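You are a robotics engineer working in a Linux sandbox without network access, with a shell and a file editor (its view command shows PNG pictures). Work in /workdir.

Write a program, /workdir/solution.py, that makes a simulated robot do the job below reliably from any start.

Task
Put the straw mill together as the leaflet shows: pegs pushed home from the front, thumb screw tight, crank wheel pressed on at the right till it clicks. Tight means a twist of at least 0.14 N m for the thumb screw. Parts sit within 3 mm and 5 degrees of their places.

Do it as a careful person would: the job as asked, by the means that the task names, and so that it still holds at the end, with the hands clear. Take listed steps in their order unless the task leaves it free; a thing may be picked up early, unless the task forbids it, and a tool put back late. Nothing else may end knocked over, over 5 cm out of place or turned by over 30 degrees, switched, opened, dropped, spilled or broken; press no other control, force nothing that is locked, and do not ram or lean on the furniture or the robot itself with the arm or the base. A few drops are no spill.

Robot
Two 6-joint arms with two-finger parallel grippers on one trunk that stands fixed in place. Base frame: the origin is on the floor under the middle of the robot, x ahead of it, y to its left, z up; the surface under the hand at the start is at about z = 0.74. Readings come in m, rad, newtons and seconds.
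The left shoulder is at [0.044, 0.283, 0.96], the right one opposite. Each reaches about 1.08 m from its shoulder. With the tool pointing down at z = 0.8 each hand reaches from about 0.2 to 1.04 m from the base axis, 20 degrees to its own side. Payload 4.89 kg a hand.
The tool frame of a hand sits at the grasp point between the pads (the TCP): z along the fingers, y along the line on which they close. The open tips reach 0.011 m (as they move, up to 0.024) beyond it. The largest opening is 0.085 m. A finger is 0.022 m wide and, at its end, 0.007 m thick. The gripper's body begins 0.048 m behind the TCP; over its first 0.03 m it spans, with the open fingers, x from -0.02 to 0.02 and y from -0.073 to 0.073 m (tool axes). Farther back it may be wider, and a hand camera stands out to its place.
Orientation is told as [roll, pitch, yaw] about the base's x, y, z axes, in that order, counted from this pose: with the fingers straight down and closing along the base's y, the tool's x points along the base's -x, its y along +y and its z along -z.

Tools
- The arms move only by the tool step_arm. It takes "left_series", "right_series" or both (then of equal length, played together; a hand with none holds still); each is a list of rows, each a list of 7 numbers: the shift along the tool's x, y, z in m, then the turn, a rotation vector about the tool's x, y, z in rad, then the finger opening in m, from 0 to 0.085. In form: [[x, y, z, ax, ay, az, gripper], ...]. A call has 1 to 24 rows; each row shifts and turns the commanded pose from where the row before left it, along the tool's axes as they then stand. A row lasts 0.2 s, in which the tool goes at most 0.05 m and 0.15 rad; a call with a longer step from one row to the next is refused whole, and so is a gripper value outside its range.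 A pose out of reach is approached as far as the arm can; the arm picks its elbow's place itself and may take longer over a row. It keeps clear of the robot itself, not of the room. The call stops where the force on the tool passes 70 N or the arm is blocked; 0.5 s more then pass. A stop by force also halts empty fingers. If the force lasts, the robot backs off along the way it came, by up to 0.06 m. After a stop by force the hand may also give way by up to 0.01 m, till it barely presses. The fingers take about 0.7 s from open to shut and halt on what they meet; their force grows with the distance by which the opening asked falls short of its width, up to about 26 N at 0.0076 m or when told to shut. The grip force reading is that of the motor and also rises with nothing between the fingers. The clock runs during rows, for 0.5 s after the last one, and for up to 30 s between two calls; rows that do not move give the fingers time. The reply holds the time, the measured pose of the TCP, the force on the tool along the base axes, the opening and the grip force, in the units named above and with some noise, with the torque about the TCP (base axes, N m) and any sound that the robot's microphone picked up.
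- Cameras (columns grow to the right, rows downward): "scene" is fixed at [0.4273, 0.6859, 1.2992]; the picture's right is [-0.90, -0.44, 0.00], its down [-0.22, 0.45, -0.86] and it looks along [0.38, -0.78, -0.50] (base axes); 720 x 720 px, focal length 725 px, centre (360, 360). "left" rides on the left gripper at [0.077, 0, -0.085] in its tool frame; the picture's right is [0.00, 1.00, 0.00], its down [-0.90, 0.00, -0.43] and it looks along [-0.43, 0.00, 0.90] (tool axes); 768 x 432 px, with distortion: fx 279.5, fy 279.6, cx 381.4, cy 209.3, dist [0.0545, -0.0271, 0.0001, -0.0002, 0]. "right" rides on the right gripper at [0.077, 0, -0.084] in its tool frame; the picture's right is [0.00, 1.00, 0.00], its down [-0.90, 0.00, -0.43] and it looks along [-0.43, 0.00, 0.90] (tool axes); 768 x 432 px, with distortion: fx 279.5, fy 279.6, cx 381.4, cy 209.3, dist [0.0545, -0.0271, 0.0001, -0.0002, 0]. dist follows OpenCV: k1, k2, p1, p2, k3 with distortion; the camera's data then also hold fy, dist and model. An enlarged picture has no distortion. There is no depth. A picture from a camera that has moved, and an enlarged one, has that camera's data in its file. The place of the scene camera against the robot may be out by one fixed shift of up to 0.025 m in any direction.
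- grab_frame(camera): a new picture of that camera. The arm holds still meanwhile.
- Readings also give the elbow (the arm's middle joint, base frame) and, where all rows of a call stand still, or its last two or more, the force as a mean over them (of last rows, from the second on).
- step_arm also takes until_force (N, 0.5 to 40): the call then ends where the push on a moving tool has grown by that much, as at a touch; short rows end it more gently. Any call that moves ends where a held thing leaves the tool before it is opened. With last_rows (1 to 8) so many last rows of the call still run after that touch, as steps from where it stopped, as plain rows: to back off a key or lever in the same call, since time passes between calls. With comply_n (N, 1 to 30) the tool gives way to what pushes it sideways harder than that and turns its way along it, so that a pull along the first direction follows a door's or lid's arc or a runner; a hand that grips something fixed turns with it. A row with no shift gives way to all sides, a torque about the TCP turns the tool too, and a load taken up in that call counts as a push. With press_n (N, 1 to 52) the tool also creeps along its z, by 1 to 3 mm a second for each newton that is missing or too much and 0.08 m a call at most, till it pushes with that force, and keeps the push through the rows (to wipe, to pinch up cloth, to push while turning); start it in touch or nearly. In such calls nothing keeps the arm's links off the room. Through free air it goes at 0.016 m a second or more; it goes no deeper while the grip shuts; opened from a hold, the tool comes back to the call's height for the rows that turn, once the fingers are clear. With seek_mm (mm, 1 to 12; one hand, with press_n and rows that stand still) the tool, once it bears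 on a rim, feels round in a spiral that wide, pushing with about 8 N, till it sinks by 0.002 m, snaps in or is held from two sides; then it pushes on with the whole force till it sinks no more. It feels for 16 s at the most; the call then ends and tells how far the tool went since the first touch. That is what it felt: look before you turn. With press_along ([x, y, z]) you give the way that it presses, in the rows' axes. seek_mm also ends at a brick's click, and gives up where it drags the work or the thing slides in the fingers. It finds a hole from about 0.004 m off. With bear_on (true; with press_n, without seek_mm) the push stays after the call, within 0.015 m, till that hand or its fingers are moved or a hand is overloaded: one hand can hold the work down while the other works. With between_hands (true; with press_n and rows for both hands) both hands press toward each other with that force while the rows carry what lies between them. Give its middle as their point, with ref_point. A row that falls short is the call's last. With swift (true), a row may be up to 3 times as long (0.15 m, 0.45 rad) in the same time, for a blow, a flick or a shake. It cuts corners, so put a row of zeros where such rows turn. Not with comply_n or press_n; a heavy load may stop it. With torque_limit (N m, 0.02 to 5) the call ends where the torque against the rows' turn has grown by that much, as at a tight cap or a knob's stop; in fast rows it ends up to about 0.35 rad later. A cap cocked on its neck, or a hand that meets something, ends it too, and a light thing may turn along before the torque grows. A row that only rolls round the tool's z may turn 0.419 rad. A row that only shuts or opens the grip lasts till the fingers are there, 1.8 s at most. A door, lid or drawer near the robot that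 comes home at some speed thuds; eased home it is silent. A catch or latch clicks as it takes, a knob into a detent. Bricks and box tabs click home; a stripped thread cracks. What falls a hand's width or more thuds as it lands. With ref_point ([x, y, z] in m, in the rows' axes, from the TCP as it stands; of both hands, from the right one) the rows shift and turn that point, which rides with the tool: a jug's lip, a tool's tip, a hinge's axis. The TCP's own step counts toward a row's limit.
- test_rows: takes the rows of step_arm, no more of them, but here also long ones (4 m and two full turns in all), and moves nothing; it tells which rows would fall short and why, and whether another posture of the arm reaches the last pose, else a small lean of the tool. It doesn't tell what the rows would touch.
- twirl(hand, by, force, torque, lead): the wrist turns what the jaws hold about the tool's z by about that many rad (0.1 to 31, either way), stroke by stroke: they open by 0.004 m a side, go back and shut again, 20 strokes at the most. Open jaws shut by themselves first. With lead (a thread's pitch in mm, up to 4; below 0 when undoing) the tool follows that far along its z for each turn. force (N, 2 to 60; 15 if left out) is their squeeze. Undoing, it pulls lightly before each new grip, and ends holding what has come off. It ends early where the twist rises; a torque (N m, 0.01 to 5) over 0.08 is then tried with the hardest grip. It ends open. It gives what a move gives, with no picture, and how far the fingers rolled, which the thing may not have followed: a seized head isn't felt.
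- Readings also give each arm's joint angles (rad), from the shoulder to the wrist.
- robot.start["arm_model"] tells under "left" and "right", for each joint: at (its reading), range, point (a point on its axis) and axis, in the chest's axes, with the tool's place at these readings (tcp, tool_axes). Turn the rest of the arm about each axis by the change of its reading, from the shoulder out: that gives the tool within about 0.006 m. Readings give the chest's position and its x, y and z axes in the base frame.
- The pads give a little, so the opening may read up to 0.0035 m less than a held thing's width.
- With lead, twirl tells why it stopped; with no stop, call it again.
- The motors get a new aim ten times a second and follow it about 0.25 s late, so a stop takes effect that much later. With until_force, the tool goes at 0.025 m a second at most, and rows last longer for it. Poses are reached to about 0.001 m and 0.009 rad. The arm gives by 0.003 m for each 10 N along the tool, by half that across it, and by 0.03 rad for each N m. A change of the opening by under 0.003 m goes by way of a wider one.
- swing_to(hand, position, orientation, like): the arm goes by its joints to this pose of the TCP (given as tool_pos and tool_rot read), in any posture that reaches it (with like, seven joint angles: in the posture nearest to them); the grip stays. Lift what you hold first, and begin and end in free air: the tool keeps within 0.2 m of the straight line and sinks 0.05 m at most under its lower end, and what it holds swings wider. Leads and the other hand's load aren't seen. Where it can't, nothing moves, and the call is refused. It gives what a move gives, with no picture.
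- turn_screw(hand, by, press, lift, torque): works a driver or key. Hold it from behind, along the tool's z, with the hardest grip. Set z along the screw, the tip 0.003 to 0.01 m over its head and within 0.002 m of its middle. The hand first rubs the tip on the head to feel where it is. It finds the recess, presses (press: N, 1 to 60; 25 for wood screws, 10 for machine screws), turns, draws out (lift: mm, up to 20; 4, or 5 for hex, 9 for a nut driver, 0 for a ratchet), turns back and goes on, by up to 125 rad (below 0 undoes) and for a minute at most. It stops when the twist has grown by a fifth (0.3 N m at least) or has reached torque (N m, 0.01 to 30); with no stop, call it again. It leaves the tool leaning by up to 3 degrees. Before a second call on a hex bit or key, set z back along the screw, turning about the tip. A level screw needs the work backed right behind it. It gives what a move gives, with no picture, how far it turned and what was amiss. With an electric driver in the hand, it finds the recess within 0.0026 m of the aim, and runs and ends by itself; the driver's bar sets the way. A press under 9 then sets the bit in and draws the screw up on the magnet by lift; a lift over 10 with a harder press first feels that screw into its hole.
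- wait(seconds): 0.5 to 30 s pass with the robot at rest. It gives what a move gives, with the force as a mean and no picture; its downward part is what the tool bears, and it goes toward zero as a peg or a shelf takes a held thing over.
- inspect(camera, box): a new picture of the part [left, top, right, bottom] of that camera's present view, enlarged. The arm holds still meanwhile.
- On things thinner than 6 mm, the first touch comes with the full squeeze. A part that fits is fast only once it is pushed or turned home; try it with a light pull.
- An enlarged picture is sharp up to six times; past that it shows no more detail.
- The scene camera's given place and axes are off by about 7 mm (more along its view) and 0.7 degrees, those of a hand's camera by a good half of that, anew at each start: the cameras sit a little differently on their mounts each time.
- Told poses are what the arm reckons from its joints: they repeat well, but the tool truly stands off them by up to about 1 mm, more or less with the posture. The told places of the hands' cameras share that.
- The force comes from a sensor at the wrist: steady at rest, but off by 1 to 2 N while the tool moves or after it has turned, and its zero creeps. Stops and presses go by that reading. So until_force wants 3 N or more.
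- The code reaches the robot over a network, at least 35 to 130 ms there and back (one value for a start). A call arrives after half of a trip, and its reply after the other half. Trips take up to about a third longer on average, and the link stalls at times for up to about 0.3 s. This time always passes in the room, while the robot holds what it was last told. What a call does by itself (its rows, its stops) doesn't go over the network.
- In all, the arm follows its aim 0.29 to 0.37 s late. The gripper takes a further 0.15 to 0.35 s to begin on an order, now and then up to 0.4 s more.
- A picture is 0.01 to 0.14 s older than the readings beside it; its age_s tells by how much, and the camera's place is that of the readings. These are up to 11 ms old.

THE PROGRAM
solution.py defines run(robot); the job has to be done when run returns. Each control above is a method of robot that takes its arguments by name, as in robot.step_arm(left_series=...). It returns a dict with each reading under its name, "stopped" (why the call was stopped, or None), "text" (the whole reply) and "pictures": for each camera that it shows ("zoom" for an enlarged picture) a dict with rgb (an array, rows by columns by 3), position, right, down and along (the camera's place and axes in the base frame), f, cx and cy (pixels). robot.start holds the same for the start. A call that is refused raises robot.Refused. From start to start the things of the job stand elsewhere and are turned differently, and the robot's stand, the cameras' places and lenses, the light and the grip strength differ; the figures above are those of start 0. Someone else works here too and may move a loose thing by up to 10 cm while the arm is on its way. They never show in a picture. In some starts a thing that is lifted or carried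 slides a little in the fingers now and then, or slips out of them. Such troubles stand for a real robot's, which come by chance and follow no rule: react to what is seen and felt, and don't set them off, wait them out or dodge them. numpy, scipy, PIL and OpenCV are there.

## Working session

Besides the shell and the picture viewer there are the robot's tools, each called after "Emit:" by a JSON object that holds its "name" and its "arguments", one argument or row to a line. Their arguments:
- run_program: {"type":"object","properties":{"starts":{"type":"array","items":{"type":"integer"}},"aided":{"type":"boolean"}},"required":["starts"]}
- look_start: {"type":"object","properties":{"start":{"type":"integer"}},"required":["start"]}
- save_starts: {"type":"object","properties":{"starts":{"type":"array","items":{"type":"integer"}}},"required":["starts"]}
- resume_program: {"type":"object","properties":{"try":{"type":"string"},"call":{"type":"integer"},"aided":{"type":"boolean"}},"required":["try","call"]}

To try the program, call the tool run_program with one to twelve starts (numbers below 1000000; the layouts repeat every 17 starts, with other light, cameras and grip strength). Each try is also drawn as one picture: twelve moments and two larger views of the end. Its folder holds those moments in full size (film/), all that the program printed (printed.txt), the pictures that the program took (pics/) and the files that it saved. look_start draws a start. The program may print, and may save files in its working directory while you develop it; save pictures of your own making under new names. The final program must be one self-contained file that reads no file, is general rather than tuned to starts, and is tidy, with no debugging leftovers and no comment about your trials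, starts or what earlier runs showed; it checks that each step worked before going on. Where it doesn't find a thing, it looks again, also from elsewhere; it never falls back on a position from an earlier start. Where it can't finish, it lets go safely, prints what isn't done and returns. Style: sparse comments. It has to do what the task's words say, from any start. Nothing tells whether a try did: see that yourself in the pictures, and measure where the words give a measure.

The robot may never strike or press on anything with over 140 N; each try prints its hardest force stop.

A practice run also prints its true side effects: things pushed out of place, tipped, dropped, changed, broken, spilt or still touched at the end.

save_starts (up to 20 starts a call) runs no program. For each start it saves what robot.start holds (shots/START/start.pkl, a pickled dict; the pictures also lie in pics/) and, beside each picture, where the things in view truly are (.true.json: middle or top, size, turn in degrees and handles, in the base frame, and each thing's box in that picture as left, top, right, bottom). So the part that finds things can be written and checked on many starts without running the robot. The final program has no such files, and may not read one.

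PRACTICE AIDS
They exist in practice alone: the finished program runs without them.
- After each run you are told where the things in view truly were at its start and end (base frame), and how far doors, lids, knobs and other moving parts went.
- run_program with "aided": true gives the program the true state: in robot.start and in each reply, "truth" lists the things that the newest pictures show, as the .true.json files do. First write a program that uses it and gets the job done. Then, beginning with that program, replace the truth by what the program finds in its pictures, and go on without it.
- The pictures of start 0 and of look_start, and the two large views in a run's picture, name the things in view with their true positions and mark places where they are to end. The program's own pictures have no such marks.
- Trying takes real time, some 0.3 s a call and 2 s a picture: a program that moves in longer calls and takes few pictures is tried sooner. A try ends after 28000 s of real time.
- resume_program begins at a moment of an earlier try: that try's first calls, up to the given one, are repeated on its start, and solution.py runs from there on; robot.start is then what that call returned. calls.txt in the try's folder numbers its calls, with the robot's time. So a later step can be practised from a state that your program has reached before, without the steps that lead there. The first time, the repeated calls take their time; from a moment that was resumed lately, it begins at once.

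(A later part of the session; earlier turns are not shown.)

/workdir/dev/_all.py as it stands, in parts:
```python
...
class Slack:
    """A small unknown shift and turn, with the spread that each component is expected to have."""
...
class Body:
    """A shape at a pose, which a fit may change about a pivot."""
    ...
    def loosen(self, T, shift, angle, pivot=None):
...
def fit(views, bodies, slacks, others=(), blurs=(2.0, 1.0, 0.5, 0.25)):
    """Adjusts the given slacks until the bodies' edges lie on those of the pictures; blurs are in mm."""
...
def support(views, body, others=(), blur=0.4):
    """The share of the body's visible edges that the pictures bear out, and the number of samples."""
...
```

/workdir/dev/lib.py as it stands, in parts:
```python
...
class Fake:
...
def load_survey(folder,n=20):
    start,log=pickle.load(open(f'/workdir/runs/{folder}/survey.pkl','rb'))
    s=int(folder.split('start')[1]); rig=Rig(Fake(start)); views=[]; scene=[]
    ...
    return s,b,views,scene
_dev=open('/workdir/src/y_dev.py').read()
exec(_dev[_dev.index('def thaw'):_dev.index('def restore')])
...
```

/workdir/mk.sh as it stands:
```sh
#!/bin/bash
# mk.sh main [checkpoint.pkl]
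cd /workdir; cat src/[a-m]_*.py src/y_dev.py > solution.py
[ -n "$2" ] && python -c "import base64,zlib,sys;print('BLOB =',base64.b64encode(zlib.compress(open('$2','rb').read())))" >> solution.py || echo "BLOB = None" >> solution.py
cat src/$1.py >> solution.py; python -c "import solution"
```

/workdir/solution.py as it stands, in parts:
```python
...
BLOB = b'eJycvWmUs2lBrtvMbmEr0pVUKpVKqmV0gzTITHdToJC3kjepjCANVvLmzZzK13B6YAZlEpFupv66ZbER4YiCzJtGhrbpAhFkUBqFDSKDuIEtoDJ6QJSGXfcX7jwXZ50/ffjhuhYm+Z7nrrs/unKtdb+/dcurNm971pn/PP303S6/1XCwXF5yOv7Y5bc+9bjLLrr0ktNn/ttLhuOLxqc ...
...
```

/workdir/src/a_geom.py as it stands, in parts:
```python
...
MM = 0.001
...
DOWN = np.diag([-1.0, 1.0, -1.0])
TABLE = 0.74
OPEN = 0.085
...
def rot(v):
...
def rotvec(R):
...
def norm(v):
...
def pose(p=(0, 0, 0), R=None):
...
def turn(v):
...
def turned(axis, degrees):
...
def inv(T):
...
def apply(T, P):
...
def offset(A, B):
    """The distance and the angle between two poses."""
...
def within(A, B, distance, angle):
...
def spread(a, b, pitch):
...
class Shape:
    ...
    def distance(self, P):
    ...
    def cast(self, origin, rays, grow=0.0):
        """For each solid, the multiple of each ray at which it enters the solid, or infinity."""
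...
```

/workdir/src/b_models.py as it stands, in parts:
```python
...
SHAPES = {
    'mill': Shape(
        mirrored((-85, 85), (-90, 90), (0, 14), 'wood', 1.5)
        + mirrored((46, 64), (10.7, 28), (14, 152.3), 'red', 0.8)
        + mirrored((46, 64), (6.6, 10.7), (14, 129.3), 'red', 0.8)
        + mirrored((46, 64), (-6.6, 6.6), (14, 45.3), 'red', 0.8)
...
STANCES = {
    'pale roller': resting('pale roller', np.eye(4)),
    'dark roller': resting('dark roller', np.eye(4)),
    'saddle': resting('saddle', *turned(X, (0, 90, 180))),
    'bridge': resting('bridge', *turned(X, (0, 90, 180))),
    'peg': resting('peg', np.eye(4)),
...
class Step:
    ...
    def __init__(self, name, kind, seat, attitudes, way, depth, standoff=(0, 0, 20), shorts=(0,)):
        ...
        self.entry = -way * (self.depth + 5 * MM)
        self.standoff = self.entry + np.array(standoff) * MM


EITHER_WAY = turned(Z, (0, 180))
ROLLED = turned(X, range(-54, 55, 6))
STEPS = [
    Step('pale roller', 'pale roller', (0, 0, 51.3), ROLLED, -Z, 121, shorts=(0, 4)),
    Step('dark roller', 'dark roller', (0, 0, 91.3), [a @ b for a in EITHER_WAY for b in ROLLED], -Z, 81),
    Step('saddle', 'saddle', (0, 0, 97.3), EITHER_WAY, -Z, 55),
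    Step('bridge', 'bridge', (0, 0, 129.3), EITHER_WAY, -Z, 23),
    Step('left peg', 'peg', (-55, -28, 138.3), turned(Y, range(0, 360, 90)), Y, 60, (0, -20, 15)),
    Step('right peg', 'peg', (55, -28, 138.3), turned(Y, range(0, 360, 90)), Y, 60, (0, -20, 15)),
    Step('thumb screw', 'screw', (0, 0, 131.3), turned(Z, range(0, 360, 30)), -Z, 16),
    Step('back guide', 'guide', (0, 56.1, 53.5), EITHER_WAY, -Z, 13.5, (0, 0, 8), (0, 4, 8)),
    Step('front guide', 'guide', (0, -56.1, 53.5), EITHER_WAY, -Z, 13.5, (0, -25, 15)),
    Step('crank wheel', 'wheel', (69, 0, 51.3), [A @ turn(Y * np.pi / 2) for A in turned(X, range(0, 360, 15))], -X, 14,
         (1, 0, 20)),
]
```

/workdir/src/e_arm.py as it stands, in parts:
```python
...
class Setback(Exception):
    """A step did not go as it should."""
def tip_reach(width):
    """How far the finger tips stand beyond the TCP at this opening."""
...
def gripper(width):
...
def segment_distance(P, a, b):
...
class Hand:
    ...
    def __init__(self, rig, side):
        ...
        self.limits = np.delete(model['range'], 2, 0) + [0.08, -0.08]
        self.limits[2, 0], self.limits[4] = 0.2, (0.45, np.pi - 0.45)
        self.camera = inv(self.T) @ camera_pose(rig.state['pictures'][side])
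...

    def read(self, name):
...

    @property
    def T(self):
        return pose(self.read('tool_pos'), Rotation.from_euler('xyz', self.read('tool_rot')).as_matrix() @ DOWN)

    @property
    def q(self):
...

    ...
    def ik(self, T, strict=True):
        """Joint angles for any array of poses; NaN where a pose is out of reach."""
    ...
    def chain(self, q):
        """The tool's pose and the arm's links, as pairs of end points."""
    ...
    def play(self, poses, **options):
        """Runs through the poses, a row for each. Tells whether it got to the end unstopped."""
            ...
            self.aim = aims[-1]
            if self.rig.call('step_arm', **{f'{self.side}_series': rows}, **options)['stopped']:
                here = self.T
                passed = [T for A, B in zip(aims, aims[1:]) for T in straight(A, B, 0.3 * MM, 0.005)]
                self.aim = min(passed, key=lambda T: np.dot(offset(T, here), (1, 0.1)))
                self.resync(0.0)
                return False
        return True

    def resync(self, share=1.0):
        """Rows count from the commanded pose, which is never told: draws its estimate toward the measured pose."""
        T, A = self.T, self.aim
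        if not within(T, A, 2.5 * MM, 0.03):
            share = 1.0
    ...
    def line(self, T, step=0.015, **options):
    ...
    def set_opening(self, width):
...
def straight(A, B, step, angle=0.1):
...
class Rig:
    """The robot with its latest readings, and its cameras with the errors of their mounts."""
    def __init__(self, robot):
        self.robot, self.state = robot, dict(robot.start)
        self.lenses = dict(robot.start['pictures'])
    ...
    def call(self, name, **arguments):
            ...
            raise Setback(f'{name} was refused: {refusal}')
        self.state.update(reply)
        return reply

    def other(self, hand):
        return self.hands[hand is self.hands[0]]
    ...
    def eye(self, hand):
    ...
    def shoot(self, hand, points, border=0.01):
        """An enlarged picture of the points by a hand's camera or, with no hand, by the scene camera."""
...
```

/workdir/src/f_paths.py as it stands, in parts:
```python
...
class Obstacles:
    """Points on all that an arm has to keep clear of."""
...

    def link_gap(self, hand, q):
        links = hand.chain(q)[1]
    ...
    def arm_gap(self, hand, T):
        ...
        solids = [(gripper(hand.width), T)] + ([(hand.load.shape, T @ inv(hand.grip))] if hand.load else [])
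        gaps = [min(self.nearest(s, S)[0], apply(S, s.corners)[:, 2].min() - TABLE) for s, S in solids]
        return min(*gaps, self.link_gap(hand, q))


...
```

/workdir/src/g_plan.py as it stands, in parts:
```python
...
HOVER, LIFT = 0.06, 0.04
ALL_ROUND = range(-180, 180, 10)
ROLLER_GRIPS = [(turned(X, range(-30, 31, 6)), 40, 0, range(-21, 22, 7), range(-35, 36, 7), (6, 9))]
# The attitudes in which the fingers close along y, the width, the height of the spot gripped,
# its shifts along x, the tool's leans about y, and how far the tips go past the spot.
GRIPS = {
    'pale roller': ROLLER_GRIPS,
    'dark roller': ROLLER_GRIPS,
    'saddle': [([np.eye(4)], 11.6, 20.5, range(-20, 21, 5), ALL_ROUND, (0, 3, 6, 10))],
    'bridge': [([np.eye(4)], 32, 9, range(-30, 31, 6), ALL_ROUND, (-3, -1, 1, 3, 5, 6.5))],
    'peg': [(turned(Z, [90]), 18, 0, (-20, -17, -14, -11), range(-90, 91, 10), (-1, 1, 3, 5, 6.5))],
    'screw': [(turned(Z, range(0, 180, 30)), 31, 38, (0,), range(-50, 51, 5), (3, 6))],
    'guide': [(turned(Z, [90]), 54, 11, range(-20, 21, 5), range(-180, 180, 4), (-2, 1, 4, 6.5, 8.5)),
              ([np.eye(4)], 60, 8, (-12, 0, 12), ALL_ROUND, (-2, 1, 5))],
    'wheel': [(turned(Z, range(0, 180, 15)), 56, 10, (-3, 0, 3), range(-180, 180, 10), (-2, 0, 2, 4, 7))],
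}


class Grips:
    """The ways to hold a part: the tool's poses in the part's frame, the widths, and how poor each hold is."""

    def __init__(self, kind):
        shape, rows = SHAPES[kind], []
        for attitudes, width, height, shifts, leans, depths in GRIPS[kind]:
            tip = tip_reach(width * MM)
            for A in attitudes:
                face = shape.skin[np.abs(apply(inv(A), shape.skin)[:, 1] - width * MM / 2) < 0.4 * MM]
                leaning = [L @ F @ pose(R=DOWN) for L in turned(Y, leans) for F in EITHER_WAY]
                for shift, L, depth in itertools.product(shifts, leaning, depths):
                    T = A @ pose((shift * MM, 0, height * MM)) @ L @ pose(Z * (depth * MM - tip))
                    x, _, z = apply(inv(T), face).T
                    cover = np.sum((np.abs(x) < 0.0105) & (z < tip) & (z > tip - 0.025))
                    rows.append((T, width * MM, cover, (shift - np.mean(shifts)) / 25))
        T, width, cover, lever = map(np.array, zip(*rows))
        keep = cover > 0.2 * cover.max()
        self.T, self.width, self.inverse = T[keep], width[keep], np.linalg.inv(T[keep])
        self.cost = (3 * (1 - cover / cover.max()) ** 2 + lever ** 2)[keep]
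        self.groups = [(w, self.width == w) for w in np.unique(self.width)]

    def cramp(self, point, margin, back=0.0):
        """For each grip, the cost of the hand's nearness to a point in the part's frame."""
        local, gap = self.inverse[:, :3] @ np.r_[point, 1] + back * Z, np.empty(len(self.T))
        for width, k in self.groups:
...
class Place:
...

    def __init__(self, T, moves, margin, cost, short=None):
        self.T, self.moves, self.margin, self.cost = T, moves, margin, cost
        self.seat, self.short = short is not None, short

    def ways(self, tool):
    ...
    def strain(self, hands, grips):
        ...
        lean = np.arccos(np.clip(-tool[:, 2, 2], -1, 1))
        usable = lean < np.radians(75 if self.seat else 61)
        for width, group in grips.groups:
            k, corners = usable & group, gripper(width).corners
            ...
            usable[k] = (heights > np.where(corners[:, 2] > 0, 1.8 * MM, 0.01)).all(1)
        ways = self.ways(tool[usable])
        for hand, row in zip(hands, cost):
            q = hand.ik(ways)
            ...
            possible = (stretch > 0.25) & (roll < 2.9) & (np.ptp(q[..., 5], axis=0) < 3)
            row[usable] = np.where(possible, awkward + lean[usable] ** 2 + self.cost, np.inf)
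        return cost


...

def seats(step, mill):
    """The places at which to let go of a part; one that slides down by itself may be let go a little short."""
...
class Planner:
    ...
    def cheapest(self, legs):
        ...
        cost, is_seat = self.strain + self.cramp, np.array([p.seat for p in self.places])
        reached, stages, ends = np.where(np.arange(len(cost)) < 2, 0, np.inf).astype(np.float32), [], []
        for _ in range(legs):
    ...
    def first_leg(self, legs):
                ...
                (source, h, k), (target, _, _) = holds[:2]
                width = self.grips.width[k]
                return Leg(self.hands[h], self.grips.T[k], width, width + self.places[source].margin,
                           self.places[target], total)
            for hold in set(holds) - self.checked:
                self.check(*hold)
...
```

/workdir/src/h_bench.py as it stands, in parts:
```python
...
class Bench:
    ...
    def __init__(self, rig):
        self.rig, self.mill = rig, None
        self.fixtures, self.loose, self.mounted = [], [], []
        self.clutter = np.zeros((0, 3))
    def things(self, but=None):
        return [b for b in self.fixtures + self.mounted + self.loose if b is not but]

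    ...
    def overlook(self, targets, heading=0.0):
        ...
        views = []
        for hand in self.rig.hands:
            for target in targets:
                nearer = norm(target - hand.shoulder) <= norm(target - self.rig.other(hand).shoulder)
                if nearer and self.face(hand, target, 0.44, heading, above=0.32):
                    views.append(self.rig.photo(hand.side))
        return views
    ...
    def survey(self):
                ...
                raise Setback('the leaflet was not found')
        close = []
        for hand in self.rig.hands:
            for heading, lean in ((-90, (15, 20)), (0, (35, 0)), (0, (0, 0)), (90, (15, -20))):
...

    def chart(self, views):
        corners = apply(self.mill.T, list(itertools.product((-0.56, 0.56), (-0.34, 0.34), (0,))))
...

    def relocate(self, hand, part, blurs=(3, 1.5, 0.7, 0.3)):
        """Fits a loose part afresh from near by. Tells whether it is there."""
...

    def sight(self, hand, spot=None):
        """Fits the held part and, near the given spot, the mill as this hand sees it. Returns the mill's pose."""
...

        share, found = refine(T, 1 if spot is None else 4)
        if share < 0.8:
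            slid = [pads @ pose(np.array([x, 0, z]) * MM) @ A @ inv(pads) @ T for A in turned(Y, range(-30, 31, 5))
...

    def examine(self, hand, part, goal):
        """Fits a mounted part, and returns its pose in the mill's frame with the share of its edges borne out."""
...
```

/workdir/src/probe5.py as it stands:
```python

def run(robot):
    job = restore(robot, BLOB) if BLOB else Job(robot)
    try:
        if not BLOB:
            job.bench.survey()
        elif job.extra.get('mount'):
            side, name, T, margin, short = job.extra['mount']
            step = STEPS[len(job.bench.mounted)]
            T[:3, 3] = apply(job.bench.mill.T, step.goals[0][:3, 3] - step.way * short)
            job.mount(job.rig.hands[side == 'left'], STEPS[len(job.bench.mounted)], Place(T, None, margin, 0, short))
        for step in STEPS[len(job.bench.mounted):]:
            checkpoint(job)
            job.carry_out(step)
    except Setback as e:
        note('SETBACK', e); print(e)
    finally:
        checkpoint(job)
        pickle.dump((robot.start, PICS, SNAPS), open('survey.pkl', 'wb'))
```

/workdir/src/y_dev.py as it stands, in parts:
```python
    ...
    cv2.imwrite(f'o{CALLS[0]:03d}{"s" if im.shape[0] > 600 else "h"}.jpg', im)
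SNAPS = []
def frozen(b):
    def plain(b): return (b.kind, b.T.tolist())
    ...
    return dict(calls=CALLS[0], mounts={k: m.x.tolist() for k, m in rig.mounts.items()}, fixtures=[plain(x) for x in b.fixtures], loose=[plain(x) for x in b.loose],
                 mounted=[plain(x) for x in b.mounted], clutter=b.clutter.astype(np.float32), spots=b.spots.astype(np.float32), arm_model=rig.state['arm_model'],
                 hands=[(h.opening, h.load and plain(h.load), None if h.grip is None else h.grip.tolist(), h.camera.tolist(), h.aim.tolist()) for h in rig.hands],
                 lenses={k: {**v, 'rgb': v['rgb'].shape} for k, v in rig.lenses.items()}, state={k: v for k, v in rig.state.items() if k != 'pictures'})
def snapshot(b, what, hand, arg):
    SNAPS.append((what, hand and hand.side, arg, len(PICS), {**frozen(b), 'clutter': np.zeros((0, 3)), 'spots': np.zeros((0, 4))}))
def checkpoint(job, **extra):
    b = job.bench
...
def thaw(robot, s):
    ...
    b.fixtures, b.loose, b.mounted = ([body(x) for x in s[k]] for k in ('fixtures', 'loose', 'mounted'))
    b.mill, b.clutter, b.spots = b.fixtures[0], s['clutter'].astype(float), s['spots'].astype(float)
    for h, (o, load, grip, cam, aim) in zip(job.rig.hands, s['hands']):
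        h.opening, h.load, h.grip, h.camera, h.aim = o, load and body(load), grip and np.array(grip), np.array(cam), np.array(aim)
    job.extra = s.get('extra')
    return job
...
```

```bash
cd /workdir; python - <<'E'
def sub(p,*pairs):
    s=open(p).read()
    for a,b in zip(pairs[::2],pairs[1::2]):
        assert s.count(a)==1,(p,a,s.count(a))
        s=s.replace(a,b)
    open(p,'w').write(s)
def between(p,a,b,new):
    s=open(p).read(); i=s.index(a); j=s.index(b,i) if b else len(s)
    open(p,'w').write(s[:i]+new+s[j:])
open('dev/ed.py','w').write('''def sub(p,*pairs):
    p='/workdir/src/'+p; s=open(p).read()
    for a,b in zip(pairs[::2],pairs[1::2]):
        assert s.count(a)==1,(p,a,s.count(a))
        s=s.replace(a,b)
    open(p,'w').write(s)
def between(p,a,b,new):
    p='/workdir/src/'+p; s=open(p).read(); i=s.index(a); j=s.index(b,i) if b else len(s)
    open(p,'w').write(s[:i]+new+s[j:])
''')
sub('src/b_models.py',
'''        self.standoff = self.entry + np.array(standoff) * MM
''','''        self.standoff = self.entry + np.array(standoff) * MM

    def nearest_goal(self, T):
        goal, axis = min(self.goals, key=lambda G: offset(G, T)[1]), SPINS.get(self.kind, 0 * Z)
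        return goal @ turn(axis * (rotvec(inv(goal) @ T) @ axis))

    def errors(self, T):
        """How far a part at this pose stands out of its seat, how far to the side, and by what angle it is turned."""
        goal = self.nearest_goal(T)
        shift = (goal - T)[:3, 3]
        return shift @ self.way, norm(np.cross(shift, self.way)), offset(goal, T)[1]

    def begun(self, T):
        out, aside, angle = self.errors(T)
        return -0.012 < out < self.depth - 2 * MM and aside < 4 * MM and angle < 0.25

    def seated(self, T):
        out, aside, angle = self.errors(T)
        return -0.012 < out < 1.7 * MM and aside < 2.5 * MM and angle < np.radians(4)
''',
"EITHER_WAY = turned","SPINS = {'pale roller': X, 'dark roller': X, 'screw': Z, 'wheel': Z}\nEITHER_WAY = turned",
"(0, 0, 131.3), turned(Z, range(0, 360, 30)), -Z, 16)","(0, 0, 132), turned(Z, range(0, 360, 30)), -Z, 15.3)",
"(0, 56.1, 53.5), EITHER_WAY, -Z, 13.5","(0, 56.1, 53.8), EITHER_WAY, -Z, 13.2",
"(0, -56.1, 53.5), EITHER_WAY, -Z, 13.5","(0, -56.1, 53.8), EITHER_WAY, -Z, 13.2")

sub('src/e_arm.py',
"self.limits[2, 0], self.limits[4] = 0.2,","self.limits[2, 0], self.limits[4] = 0.14,",
'''                self.resync(0.0)
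                return False
        return True
''','''                self.resync(0.0)
            if self.load and ('left the tool' in (stopped or '') or self.width < self.opening + 1.2 * MM):
                kind, self.load = self.load.kind, None
                raise Setback(f'the {kind} slipped out of the fingers')
            if stopped:
                return False
        return True
''',
'''            if self.rig.call('step_arm', **{f'{self.side}_series': rows}, **options)['stopped']:
''','''            stopped = self.rig.call('step_arm', **{f'{self.side}_series': rows}, **options)['stopped']
            if stopped:
''',
'''        self.state.update(reply)
        return reply
''','''        self.state.update(reply)
        self.heard += str(reply.get('heard', ''))
        return reply
''',
"self.robot, self.state = robot, dict(robot.start)","self.robot, self.state, self.heard = robot, dict(robot.start), ''")

between('src/g_plan.py','ROLLER_GRIPS =','    def cramp','''ROLLER_GRIPS = [(turned(X, range(-30, 31, 6)), 40, 0, range(-21, 22, 7), range(-35, 36, 7), (6, 9))]
# The frames in which the fingers close along y, the width, the height of the spot gripped,
# its shifts along x, the tool's leans about y, and how far the tips go past the spot.
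GRIPS = {
    'pale roller': ROLLER_GRIPS,
    'dark roller': ROLLER_GRIPS,
    'saddle': [([np.eye(4)], 11.6, 20.5, range(-20, 21, 5), ALL_ROUND, (0, 3, 6, 10))],
    'bridge': [([np.eye(4)], 32, 9, range(-30, 31, 6), ALL_ROUND, (-3, -1, 1, 3, 5, 6.5))],
    'peg': [(turned(Z, [90]), 18, 0, (-20, -17, -14, -11), range(-90, 91, 10), (-1, 1, 3, 5, 6.5))],
    'screw': [(turned(Z, range(0, 180, 30)), 31, 38, (0,), range(-50, 51, 5), (3, 6))],
    'guide': [(turned(Z, [90]), 54, 11, range(-20, 21, 5), range(-178, 180, 4), (-5, -2, 1, 4, 6.5, 8.5)),
              ([np.eye(4)], 60, 8, (-12, 0, 12), ALL_ROUND, (-2, 1, 5)),
              ([pose(X * x * MM, rot(Z * np.pi / 2)) for x in (-24.3, 24.3)], 5.4, 21, range(-20, 21, 4),
               range(-20, 21, 2), (1.4, 2.5, 4))],
    'wheel': [(turned(Z, range(0, 180, 15)), 56, 10, (-3, 0, 3), range(-180, 180, 10), (-2, 0, 2, 4, 7))],
}


class Grips:
    """The ways to hold a part: the tool's poses in the part's frame, the widths, and how poor each hold is.

    Grips that meet the part askew reach farther, but are only good for bringing it to a better place.
    """

    def __init__(self, kind):
        shape, rows = SHAPES[kind], []
        for frames, width, height, shifts, leans, depths in GRIPS[kind]:
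            tip = tip_reach(width * MM)
            leaning = [L @ F @ pose(R=DOWN) for L in turned(Y, leans) for F in EITHER_WAY]
            pad = np.array(list(itertools.product(range(-10, 11, 2), [width / 2 - 1], np.arange(-24.5, 0)))) * MM
            for shift, L, depth in itertools.product(shifts, leaning, depths):
                tips = pose((shift * MM, 0, height * MM)) @ L @ pose(Z * depth * MM)
                cover = np.sum(shape.distance(apply(frames[0] @ tips, pad)) < 0)
                rows += [(F @ tips, tip, width * MM, cover, (shift - np.mean(shifts)) / 25) for F in frames]
        best = max(row[3] for row in rows)
        rows = [(tips, tip, width, 3 * (1 - cover / best) ** 2 + lever ** 2, 0)
                for tips, tip, width, cover, lever in rows if cover > 15]
        sound = [row for row in rows if row[3] < 1.5]
        some = np.random.default_rng(0).permutation(len(sound))[:800]
        rows += [(tips @ turn(X * np.radians(skew)), tip, width + 0.4 * MM * abs(skew), cost + 1 + abs(skew) / 10, skew)
                 for tips, tip, width, cost, _ in (sound[k] for k in some) for skew in (-20, -10, 10, 20)]
        self.T = np.array([tips @ pose(-tip * Z) for tips, tip, *_ in rows])
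        self.width, self.cost, self.skew = np.array([row[2:] for row in rows]).T
        self.inverse, self.middle = np.linalg.inv(self.T), shape.middle
        self.groups = [(w, self.width == w) for w in np.unique(self.width)]

''')
sub('src/g_plan.py',
'''    def __init__(self, T, moves, margin, cost, short=None):
        self.T, self.moves, self.margin, self.cost = T, moves, margin, cost
        self.seat, self.short = short is not None, short
''','''    def __init__(self, T, moves, margin, cost, short=None, screens=()):
        self.T, self.moves, self.margin, self.cost = T, moves, margin, cost
        self.seat, self.short, self.screens = short is not None, short, screens
''',
'''        usable = lean < np.radians(75 if self.seat else 61)
''','''        usable = (lean < np.radians(75)) & (grips.skew == 0) if self.seat else lean < np.radians(61)
''',
'''            row[usable] = np.where(possible, awkward + lean[usable] ** 2 + self.cost, np.inf)
        return cost
''','''            sights = ways[-1, :, :3] @ hand.camera[:, 3] - middle
            blind = np.any([b.shape.cast(apply(inv(b.T), middle), sights @ b.T[:3, :3]).min(0) < 1 for b in self.screens], 0)
            row[usable] = np.where(possible, awkward + lean[usable] ** 2 + 1.5 * blind + self.cost, np.inf)
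        return cost

    def admits(self, hand, obstacles):
        """Whether there is reach and room for the hand, with its load as it now sits in the fingers."""
        ways, shape = self.ways(self.T @ hand.grip), gripper(hand.width + self.margin)
        joints = hand.ik(ways)
        gaps = (min(obstacles.gap(shape, T), obstacles.link_gap(hand, q)) for T, q in zip(ways, joints))
        return not np.isnan(joints).any() and all(gap > 0 for gap in gaps)
''',
"        ways = self.ways(tool[usable])\n","        ways, middle = self.ways(tool[usable]), apply(self.moves[-1][0] @ self.T, grips.middle)\n")
between('src/g_plan.py','def seats','    def check','''def seats(step, mill, screens, goals=None):
    """The places at which to let go of a part; one that slides down by itself may be let go a little short."""
    R, places = mill[:3, :3], []
    for short in np.array(step.shorts) * MM:
        shifts = np.linspace(-step.way * short, step.entry, int(step.depth / 0.02) + 2)
        moves = [(pose(R @ (d - shifts[0])), 0) for d in (*shifts, step.standoff)]
        if step.kind == 'screw':
            moves[1:1] = [(mill @ pose(-8 * MM * Z) @ A @ inv(mill), 0) for A in turned(Z, (-50, -25, 0, 25, 50))]
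        for G in goals or step.goals:
            knob_up = 0.5 * (1 + G[2, 0]) if step.kind == 'wheel' else 0.0
            places.append(Place(mill @ pose(shifts[0]) @ G, moves, 8 * MM, knob_up + 300 * short, short, screens))
    return places


Leg = collections.namedtuple('Leg', 'hand grip width skew source target cost')


class Planner:
    """Finds the hands, grips and stops on the table that bring a part to a seat. Room is checked only as needed."""

    def __init__(self, hands, part, sources, targets, obstacles):
        self.hands, self.part, self.obstacles, self.grips = hands, part, obstacles, grips_of(part.kind)
        self.places = sources + targets
        self.start = np.float32([0] * len(sources) + [np.inf] * len(targets))
        self.strain = np.array([p.strain(hands, self.grips) for p in self.places])
        self.cramp = np.zeros_like(self.strain[:, :1])
        self.hold = self.grips.cost.astype(np.float32)
        self.checked = set()

''')
sub('src/g_plan.py',
"reached, stages, ends = np.where(np.arange(len(cost)) < 2, 0, np.inf).astype(np.float32), [], []","reached, stages, ends = self.start, [], []",
'''                width = self.grips.width[k]
                return Leg(self.hands[h], self.grips.T[k], width, width + self.places[source].margin,
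                           self.places[target], total)
''','''                return Leg(self.hands[h], self.grips.T[k], self.grips.width[k], self.grips.skew[k],
                           self.places[source], self.places[target], total)
''')
sub('src/f_paths.py',
'''    def link_gap(self''','''    def gap(self, shape, T):
        return min(self.nearest(shape, T)[0], apply(T, shape.corners)[:, 2].min() - TABLE)

    def link_gap(self''',
'''        gaps = [min(self.nearest(s, S)[0], apply(S, s.corners)[:, 2].min() - TABLE) for s, S in solids]
        return min(*gaps, self.link_gap(hand, q))
''','''        return min(self.link_gap(hand, q), *(self.gap(*solid) for solid in solids))
''')
E
cat > src/j_fitting.py <<'E'


# ---------------------------------------------------------------- setting parts in

class Fitting:
    """A hand at work on the seat of one part."""

    def __init__(self, bench, hand, step, place):
        self.bench, self.hand, self.step, self.place = bench, hand, step, place
        self.mill = bench.mill.T
        self.goal = pose(step.way * place.short) @ inv(self.mill) @ place.T
        self.way = self.mill[:3, :3] @ step.way
        self.mouth = apply(self.mill, self.goal[:3, 3] + Z * step.entry)

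    def tool(self, shift):
        return self.mill @ pose(shift) @ self.goal @ self.hand.grip

    def outside(self, distance):
        return self.tool(-distance * self.step.way)

    @property
    def to_go(self):
        return (self.outside(0) - self.hand.T)[:3, 3] @ self.way

    def look(self):
        self.mill = self.bench.sight(self.hand, self.mouth)
        if not self.place.admits(self.hand, self.bench.obstacles(self.hand)):
            raise Setback(f'the {self.step.name} has shifted too far in the fingers')

    def bring(self):
        self.bench.travel(self.hand, self.tool(self.step.standoff))
        self.look()
        self.hand.line(self.tool(self.step.entry), 0.006)

    def take_hold(self, part, leg):
        """Grips a part that is already some way in."""
        hand = self.hand
        hand.grip = leg.grip
        hand.set_opening(leg.width + self.place.margin)
        self.bench.travel(hand, self.tool(self.step.standoff))
        hand.line(self.tool(self.step.entry), 0.006)
        out = self.step.errors(inv(self.mill) @ part.T)[0]
        if not hand.line(self.outside(out), 4 * MM, until_force=6):
            raise Setback(f'the fingers met something on the way to the {self.step.name}')
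        self.bench.seize(part, leg)

    def enter(self, phase):
        """Goes over the rim in a small spiral, so that an edge that catches comes free."""
        u, v, way = np.roll(self.step.way, 1), np.roll(self.step.way, 2), self.step.way
        self.hand.line(self.outside(self.step.depth + 1.5 * MM), 2 * MM)
        note('  aim', (self.outside(self.step.depth) - self.hand.T)[:3, 3] @ self.mill[:3, :3] * 1000)  #dbg
        k = np.linspace(0, 1, 24)
        radii, angles = np.interp(k, (0.15, 0.6, 0.85, 1), (0, 1.2, 1.2, 0)) * MM, 19 * k + phase
        outs = self.step.depth - np.interp(k, (0, 0.15, 1), (-0.5, 1.5, 4)) * MM
        shifts = [r * (np.cos(a) * u + np.sin(a) * v) - out * way for r, a, out in zip(radii, angles, outs)]
        return self.hand.play([self.tool(shift) for shift in shifts], until_force=14)

    def is_home(self):
        if self.step.kind == 'wheel':
            return self.bench.rig.clicked
        return self.to_go < self.place.short + 1.5 * MM

    def insert(self):
        for attempt in range(6):
            self.look()
            if self.to_go < self.step.depth - 2 * MM or self.enter(attempt):
                note('  entered', (self.step.depth - self.to_go) * 1000, self.hand.force)  #dbg
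                force = 6 + attempt * (4 if self.step.kind == 'wheel' else 2)
                end = self.place.short or min(self.to_go, 0) - 3 * MM
                self.hand.line(self.outside(end), 2.5 * MM, until_force=force)
            note('  in', (self.outside(0) - self.hand.T)[:3, 3] @ self.mill[:3, :3] * 1000, self.hand.force, bool(self.bench.rig.state['stopped']), self.bench.rig.heard)  #dbg
            if self.is_home():
                return
            self.hand.shift(-5 * MM * self.way, 5 * MM)
        raise Setback(f'the {self.step.name} does not go in')

    def release(self):
        part, self.hand.load = self.hand.load, None
        self.bench.loose.append(part.loosen(self.bench.mill.T @ self.goal, 0, 0))
        if self.step.kind == 'screw':
            winder = Winder(self.hand, self.bench.obstacles(self.hand, part))
            try:
                winder.tighten()
            finally:
                part.loosen(pose(-winder.sunk * Z) @ part.T, 0, 0)
                winder.let_go(0.0)
        else:
            self.hand.set_opening(self.hand.width + self.place.margin + MM)

    def withdraw(self):
        entry, standoff = self.tool(self.step.entry), self.tool(self.step.standoff)
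        if within(self.hand.aim, self.outside(self.to_go), 0.015, 0.6) and self.to_go < self.step.depth + 0.01:
            self.hand.play(straight(self.hand.aim, entry, 0.01) + straight(entry, standoff, 0.01))


class Winder:
    """Turns the thumb screw down about its own axis, in strokes as long as the arm allows."""
    PITCH, TIGHT = 1.25 * MM, 0.14

    def __init__(self, hand, obstacles):
        self.hand, self.start, self.shut, self.open = hand, hand.aim, hand.opening, hand.width + 9 * MM
        self.axis = pose((hand.T @ inv(hand.grip))[:3, 3])
        self.angle = self.sunk = 0.0

        def free(angle):
            q, lowest = hand.ik(self.tool(angle, 0)), self.tool(angle, 8 * MM)
            return (q[2] > 0.25 and abs(q[5]) < 2.8 and abs(q[5] - hand.q[5] - angle * hand.mirror[1]) < 1
                    and obstacles.gap(gripper(self.open), lowest) > 0 and obstacles.link_gap(hand, q) > 0.01)

        self.first, self.last = (s * 0.1 * len(list(itertools.takewhile(free, s * np.arange(0.1, 6, 0.1)))) for s in (-1, 1))
        note('  strokes', self.first, self.last)  #dbg

    def tool(self, angle, sunk):
        return self.axis @ pose(-sunk * Z, rot(-angle * Z)) @ inv(self.axis) @ self.start

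    def swing(self, to, pitch=0.0, **options):
        angles = np.r_[np.linspace(self.angle, to, int(abs(to - self.angle) / 0.13) + 2), to]
        depths = self.sunk + (angles - self.angle) * pitch / (2 * np.pi)
        poses = [self.tool(a, d) for a, d in zip(angles, depths)]
        free = self.hand.play(poses, **options)
        reached = np.argmin([offset(T, self.hand.aim)[1] for T in poses])
        self.angle, self.sunk = angles[reached], depths[reached]
        return free

    def let_go(self, back_to):
        self.hand.set_opening(self.open)
        self.swing(back_to)

    def twist(self):
        """Turns on in small steps from a fresh grip, and returns the greatest torque felt."""
        self.let_go(max(self.first, (self.first + self.last) / 2 - 0.4))
        zero, most = self.hand.read('moment')[2], 0.0
        self.hand.set_opening(self.shut)
        for angle in np.arange(self.angle, min(self.angle + 0.85, self.last), 0.08)[1:]:
            self.swing(angle)
            most = max(most, self.hand.read('moment')[2] - zero)
            note('  twist', float(zero), self.hand.read('moment') * 100, self.hand.force)  #dbg
            if most > 2.2 * self.TIGHT:
                break
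        return most

    def tighten(self):
        for _ in range(50):
            free = self.swing(self.last, self.PITCH, torque_limit=0.1)
            note('  stroke', self.sunk * 1000, free, self.hand.width * 1000, self.hand.force, self.hand.read('moment') * 100)  #dbg
            if not free and self.twist() > 1.4 * self.TIGHT:
                return
            if self.sunk > 0.011:
                break
            self.let_go(self.first)
            self.hand.set_opening(self.shut)
        raise Setback('the thumb screw does not get tight')
E
cat > src/k_job.py <<'E'


# ---------------------------------------------------------------- the job

class Job:
    def __init__(self, robot):
        self.rig = Rig(robot)
        self.bench = Bench(self.rig)

    def plan(self, part, sources, targets, legs):
        obstacles = Obstacles(self.bench.things(part), self.bench.clutter)
        return Planner(self.rig.hands, part, sources, targets, obstacles).first_leg(legs)

    def choose(self, step):
        """The part to take for this step, and the first leg of its way."""
        bench, plans = self.bench, []
        parts, screens = [b for b in bench.loose if b.kind == step.kind], [bench.mill, *bench.mounted.values()]
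        for part in parts:
            T = inv(bench.mill.T) @ part.T
            if step.begun(T):
                places = seats(step, bench.mill.T, screens, [step.nearest_goal(T)])
                leg = self.plan(part, places, places, 1)
                if leg:
                    note('replan', step.name, leg.hand.side, float(leg.cost), leg.target.short)  #dbg
                    return part, leg
        for legs, stances, count in ((1, 0, 0), (2, 1, 4), (3, None, 2)):
            for part in parts:
                T = part.loosen(bench.at_rest(part), 0, 0).T
                targets = seats(step, bench.mill.T, screens) + bench.stations(part, STANCES[part.kind][:stances], count)
                leg = self.plan(part, [on_table(T), on_table(T, 0.7, 7 * MM)], targets, legs)
                plans += [(part, leg)] if leg else []
            if any(leg.cost < 6 * legs for _, leg in plans):
                break
        if not plans:
            raise Setback(f'no way was found to bring the {step.name} to its place' if parts else f'no {step.kind} is seen')
        part, leg = min(plans, key=lambda plan: plan[1].cost); note('plan', step.name, leg.hand.side, float(leg.cost), 'seat' if leg.target.seat else leg.target.T[:3, 3] * 1000, leg.target.short, leg.grip[:3, 3] * 1000, leg.width * 1000, leg.skew)  #dbg
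        return min(plans, key=lambda plan: plan[1].cost)

    def pick(self, part, leg):
        """Takes the part up. Returns False, with empty fingers, if it lies otherwise than the plan assumed."""
        bench, hand, planned = self.bench, leg.hand, part.T @ leg.grip
        hand.set_opening(leg.width + leg.source.margin)
        bench.travel(hand, planned @ pose(-HOVER * Z))
        bench.relocate(hand, part)
        tool = part.T @ leg.grip
        if not within(tool, planned, 4 * MM, 0.07):
            return False
        try:
            hand.line(tool @ pose(-0.035 * Z), 0.01)
            if not hand.line(tool, 4 * MM, until_force=6):
                raise Setback(f'the fingers met something on the way to the {part.kind}')
            bench.seize(part, leg)
        except Setback:
            hand.line(tool @ pose(-HOVER * Z))
            raise
        hand.shift(LIFT * Z)
        return True

    def set_down(self, hand, place):
        bench, part, tool = self.bench, hand.load, place.T @ hand.grip
        bench.travel(hand, pose(LIFT * Z) @ tool)
        hand.line(pose(0.015 * Z) @ tool, 0.01)
        hand.line(pose(-2 * MM * Z) @ tool, 1.5 * MM, until_force=4)
        note('  down', (hand.T - tool)[:3, 3] * 1000, hand.force)  #dbg
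        bench.loose.append(part.loosen(place.T, 0, 0))
        hand.load = None
        hand.set_opening(hand.width + place.margin + MM)
        hand.line(hand.aim @ pose(-HOVER * Z), 0.012)
        bench.relocate(hand, part)

    def mount(self, step, part, leg):
        bench, hand = self.bench, leg.hand
        fitting = Fitting(bench, hand, step, leg.target)
        try:
            if leg.source.seat:
                fitting.take_hold(part, leg)
            else:
                bench.sight(hand)
                fitting.bring()
            fitting.insert()
            fitting.release()
        finally:
            fitting.withdraw()
        if not bench.examine(bench.glance(hand, part), part) and not bench.examine(bench.round_mill(), part):
            raise Setback(f'the {step.name} is not seen in its place')

    def free_hands(self):
        """Sets down whatever is still held."""
        for hand in self.rig.hands:
            if hand.load:
                part, obstacles = hand.load, Obstacles(self.bench.things(), self.bench.clutter)
                part.loosen(hand.T @ inv(hand.grip), 0, 0)
                places = self.bench.stations(part, STANCES[part.kind], 6)
                places.sort(key=lambda p: p.cost + offset(p.T, part.T)[1])
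                place = next((p for p in places if p.admits(hand, obstacles)), None)
                if place is None:
                    raise Setback(f'there is no room to set the {part.kind} down')
                self.set_down(hand, place)

    def advance(self, step):
        """Brings the step's part one leg on, and counts the step as done if the part then sits in its place."""
        bench = self.bench
        if not self.settle(step, step.kind not in ('screw', 'wheel')):
            part, leg = self.choose(step)
            if not leg.source.seat and not self.pick(part, leg):
                return
            if leg.target.seat:
                self.mount(step, part, leg)
                self.settle(step, True)
            else:
                self.set_down(leg.hand, leg.target)

    def settle(self, step, fast):
        for part in self.bench.loose:
            if fast and part.kind == step.kind and step.seated(inv(self.bench.mill.T) @ part.T):
                self.bench.loose.remove(part)
                self.bench.mounted[step] = part
                return True
        return False

    def carry_out(self, step):
        troubled = False
        for _ in range(14):
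            try:
                checkpoint(self, troubled=troubled)  #dbg
                if troubled:
                    self.free_hands()
                    self.bench.search([s.kind for s in STEPS if s not in self.bench.mounted])
                self.advance(step)
                troubled = False
            except Setback as setback:
                note('SETBACK', setback)  #dbg
                print(f'{step.name}: {setback}')
                troubled = True
            if step in self.bench.mounted:
                return
        raise Setback(f'the {step.name} could not be put in')

    def check(self):
        """Looks the whole mill over, and takes back the steps whose parts no longer sit right."""
        views = self.bench.round_mill()
        for step, part in list(self.bench.mounted.items()):
            self.bench.examine(views, part)
            if not step.seated(inv(self.bench.mill.T) @ part.T):
                self.bench.loose.append(self.bench.mounted.pop(step))

    def undone(self):
        return [step for step in STEPS if step not in self.bench.mounted]

    def assemble(self):
        for _ in range(3):
            for step in self.undone():
                self.carry_out(step)
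            self.check()
            if not self.undone():
                return

    def stand_back(self):
        self.free_hands()
        for hand in self.rig.hands:
            self.bench.park(hand)
E
cd dev; python - <<'E'
from ed import *
sub('h_bench.py',
"self.fixtures, self.loose, self.mounted = [], [], []","self.fixtures, self.loose, self.mounted = [], [], {}",
"[b for b in self.fixtures + self.mounted + self.loose if","[b for b in (*self.fixtures, *self.mounted.values(), *self.loose) if",
'''        for hand in self.rig.hands:
            self.park(hand)
        wide,''','''        for hand in self.rig.hands:
            hand.home = resting_pose(hand, self.rig.eye(None)[:3, 3], self.mill.middle)
        for hand in self.rig.hands:
            self.park(hand)
        wide,''')
between('h_bench.py',"        close = []\n","    def chart(",'''        close = self.close_views()
        self.calibrate(views + close, (2.5, 1.5))
        note('calib', support(close, self.mill), len(close), self.mill.T[:3, 3] * 1000, *[self.rig.mounts[h.side].x * 1000 for h in self.rig.hands])  #dbg
        self.find(views, [step.kind for step in STEPS] + ['block'])
        self.map_table(views)

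    def close_views(self):
        views, corners = [], apply(self.mill.T, self.mill.shape.corners)
        for hand in self.rig.hands:
            for heading, lean in ((-90, (15, 20)), (0, (35, 0)), (0, (0, 0)), (90, (15, -20))):
                if self.face(hand, self.mill.middle, 0.25, heading, lean):
                    views.append(self.rig.shoot(hand, corners, 0.02))
        return views

    def registered(self, views):
        """The views, with each camera's place adjusted to the mill as it shows in the picture."""
        for view in views:
            view.slack = Slack(1.5 * MM, 0.002)
        fit(views, [self.mill], [v.slack for v in views], self.things(), (1, 0.5, 0.25))
        return views

    def round_mill(self):
        views = self.close_views()
        return self.registered(views + [self.rig.shoot(None, apply(self.mill.T, self.mill.shape.corners), 0.02)])

    def glance(self, hand, part):
        corners = apply(part.T, part.shape.corners)
        return self.registered([self.rig.shoot(hand, corners, 0.03), self.rig.shoot(None, corners, 0.05)])

    def search(self, kinds):
        """Looks the table over anew, from one side after another, until the first of these kinds is all there."""
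        for heading in (0, 50, -50):
            views = self.around_mill(heading)
            self.loose = [part for part in self.loose if self.refit(views, part)]
            missing = collections.Counter(kinds) - collections.Counter(part.kind for part in self.loose)
            missing = self.find(views, list(missing.elements()), True)
            self.map_table(views)
            note('search', heading, missing)  #dbg
            if kinds[0] not in missing:
                return

''')
between('h_bench.py',"    def relocate(","    def sight(",'''    def refit(self, views, part):
        """Fits a loose part afresh. Tells whether it is there."""
        part.loosen(self.at_rest(part), (5 * MM, 5 * MM, 0.3 * MM), (0.005, 0.005, 0.15))
        fit(views, [part], [part.slack], self.things(), (3, 1.5, 0.7, 0.3))
        note('  refit', part.kind, support(views, part, self.things()), part.slack.x * 1000); len(views) > 1 or show(views[0], [part], self.things())  #dbg
        return support(views, part, self.things())[0] > 0.65

    def relocate(self, hand, part):
        if not self.refit([self.rig.shoot(hand, apply(part.T, part.shape.corners), 0.015)], part):
            self.loose.remove(part)
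            raise Setback(f'the {part.kind} is not where it was')

    def seize(self, part, leg):
        hand, opening = leg.hand, leg.hand.opening
        hand.set_opening(leg.width - 0.012 - 0.4 * MM * abs(leg.skew))
        note('  closed', hand.width * 1000, float(hand.read('gripper_force')), hand.force, (inv(part.T @ leg.grip) @ hand.T)[:3, 3] * 1000)  #dbg
        if not -(4 + 0.4 * abs(leg.skew)) * MM < hand.width - leg.width < 2 * MM:
            hand.set_opening(opening)
            raise Setback(f'the fingers did not close on the {part.kind} as they should')
        self.loose.remove(part)
        hand.load, hand.grip = part, inv(part.T) @ hand.T

''')
sub('h_bench.py',
'''        share, found = refine(T, 1 if spot is None else 4)
''','''        if support(views, part, others)[1] < 25:
            note('  blind')  #dbg
            return mill.T
        share, found = refine(T, 1 if spot is None else 4)
''')
between('h_bench.py',"    def examine(",None,'''    def examine(self, views, part):
        """Fits a part in the mill. Tells whether it is well seen; if not, its pose is left as it was."""
        T = part.T
        part.loosen(T, 2 * MM, 0.04)
        fit(views, [part], [part.slack], self.things(), (2, 1, 0.5, 0.25))
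        share, samples = support(views, part, self.things())
        note('  examine', part.kind, share, samples, (inv(self.mill.T) @ part.T)[:3, 3] * 1000, np.degrees(part.slack.x[3:] @ self.mill.T[:3, :3])); len(views) > 2 or [show(v, [part, self.mill], self.things()) for v in views]  #dbg
        seen = share > 0.7 and samples > 60
        part.loosen(part.T if seen else T, 0, 0)
        return seen
''')
sub('e_arm.py','''    def other(self, hand):''','''    @property
    def clicked(self):
        return 'click' in self.heard or 'snap' in self.heard

    def other(self, hand):''')
open('/workdir/src/f_paths.py','a').write('''

def resting_pose(hand, eye, target):
    """A pose to wait in that keeps the arm out of the sight from the eye to the target."""
    def clearance(T):
        points = [apply(T, gripper(OPEN).corners)] + [spread(a, b, 0.02) for a, b in hand.chain(hand.ik(T))[1]]
        return min(segment_distance(np.vstack(points), eye, target).min(), 0.11)

    spots = [(x, y, z) for z in (0.12, 0.04, 0.22) for y in (0, -0.12, 0.1) for x in (0.44, 0.34)]
    poses = [pose(hand.shoulder + hand.mirror * spot, DOWN) for spot in spots]
    return max((T for T in poses if not np.isnan(hand.ik(T)[0])), key=clearance)
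''')
sub('y_dev.py',"mounted=[plain(x) for x in b.mounted]","mounted=[plain(x) for x in b.mounted.values()], steps=[STEPS.index(x) for x in b.mounted]",
"    b.mill, b.clutter, b.spots =","    b.mounted = dict(zip([STEPS[i] for i in s.get('steps', range(10))], b.mounted))\n    b.mill, b.clutter, b.spots =",
"    job.extra = s.get('extra')","    for h in job.rig.hands: h.home = resting_pose(h, job.rig.eye(None)[:3, 3], b.mill.middle)\n    job.extra = s.get('extra')")
open('/workdir/src/probe5.py','w').write('''
def run(robot):
    job = restore(robot, BLOB) if BLOB else Job(robot)
    try:
        if not BLOB:
            job.bench.survey()
        elif job.extra.get('troubled'):
            job.free_hands()
            job.bench.search([s.kind for s in job.undone()])
        job.assemble()
    except Setback as e:
        note('GIVEN UP', e); print(e)
    finally:
        checkpoint(job)
        pickle.dump((robot.start, PICS, SNAPS), open('survey.pkl', 'wb'))
    job.stand_back()
    note('END', [s.name for s in job.undone()], time.process_time())
''')
E
cat > p4.py <<'E'
from lib import *
import lib
lib.note=lambda *a:None
for f in sys.argv[1:]:
    S=pickle.load(open(f,'rb')); job=thaw(Fake(None),S); b=job.bench; M=b.mill.T; out=[]
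    for st in job.undone():
        t=time.time(); txt=''
        try:
            for k in range(4):
                part,leg=job.choose(st); p,q=part.T@leg.grip,leg.target.T@leg.grip
                if leg.cost>3.3 or k: txt+=f" {leg.hand.side[0]}{leg.cost:.1f}{'^'*int((leg.target.short or 0)*250+.1)} {np.degrees(np.arccos(-p[2,2]*.99999)):.0f}/{np.degrees(np.arccos(-q[2,2]*.99999)):.0f} w{leg.width*1000:.0f}{'k'*bool(leg.skew)}"
                part.loosen(leg.target.T,0,0)
                if leg.target.seat: break
        except Setback: txt+=' ----'; part=[q for q in b.loose if q.kind==st.kind][0]
        if txt: out.append(f'{st.name[:2]}{txt} {time.time()-t:.0f}s')
        b.loose.remove(part); b.mounted[st]=Body(st.kind,M@(pose(-.0077*Z) if st.kind=='screw' else np.eye(4))@st.goals[0])
    print(f.split('/')[-2:],M[:2,3],'|'.join(out),flush=True)
E
cat > mkck.py <<'E'
from lib import *
import lib
lib.note=lambda *a:None
os.makedirs('cks',exist_ok=True)
CALLS=[0]; exec(_d:=open('/workdir/src/y_dev.py').read().split('SNAPS = []\n')[1].split('def snapshot')[0])
for f in sys.argv[1:]:
    s,b,views,scene=load_survey(f)
    miss=b.find(views[:10],[st.kind for st in STEPS]+['block']); b.map_table(views[:10]); print(s,miss,flush=True)
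    pickle.dump(frozen(b),open(f'cks/{s%17}.pkl','wb'))
E
sed -i "s/start,log=pickle.load(open(f'\/workdir\/runs\/{folder}\/survey.pkl','rb'))/start,log=pickle.load(open(f'\/workdir\/runs\/{folder}\/survey.pkl','rb'))[:2]/" lib.py
export OMP_NUM_THREADS=1 OPENBLAS_NUM_THREADS=1
(python mkck.py 009_start1 009_start11 009_start16 009_start8; python p4.py cks/{1,11,16}.pkl) > o1.txt 2>&1 &
(python mkck.py 009_start2 009_start4 009_start6 008_start9;  python p4.py cks/{2,4,6,9,8}.pkl) > o2.txt 2>&1; wait; cat o1.txt o2.txt
```

```text
1 []
11 []
16 []
8 []
['cks', '1.pkl'] [ 0.84 -0.08] ba l6.1 2/2 w54 r2.9 2/2 w5 15s|fr l6.7 30/30 w54 3s
['cks', '11.pkl'] [ 0.89 -0.03] sa l11.3 31/31 w16k l4.4 30/30 w12 2s|ba r8.7 16/16 w5 10s
['cks', '16.pkl'] [ 0.89 -0.03] br r6.8 10/10 w36k r1.2 30/30 w32 1s|ba l11.8 2/2 w54 r8.6 16/16 w5 21s
2 []
4 []
6 ['block']
9 []
['cks', '2.pkl'] [ 0.84 -0.08] ri r3.6 0/0 w18 r0.4 0/0 w18 0s
['cks', '4.pkl'] [ 0.89 -0.08] pa l4.3^ 9/19 w40 5s|ba l9.5 2/2 w54 r6.3 16/16 w5 29s
['cks', '6.pkl'] [ 0.89 -0.13] br r6.2 50/50 w32 1s|ba r5.6 12/12 w5 3s
['cks', '9.pkl'] [0.73 0.19] cr r6.5 30/60 w56 l1.4 20/20 w56 13s
['cks', '8.pkl'] [ 0.89 -0.03] br r7.1 14/14 w36k r1.2 30/30 w32 1s|ba l11.8 2/2 w54 r8.5 16/16 w5 19s
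```

```bash
cd /workdir; ./mk.sh probe5
```

```text
(no output)
```

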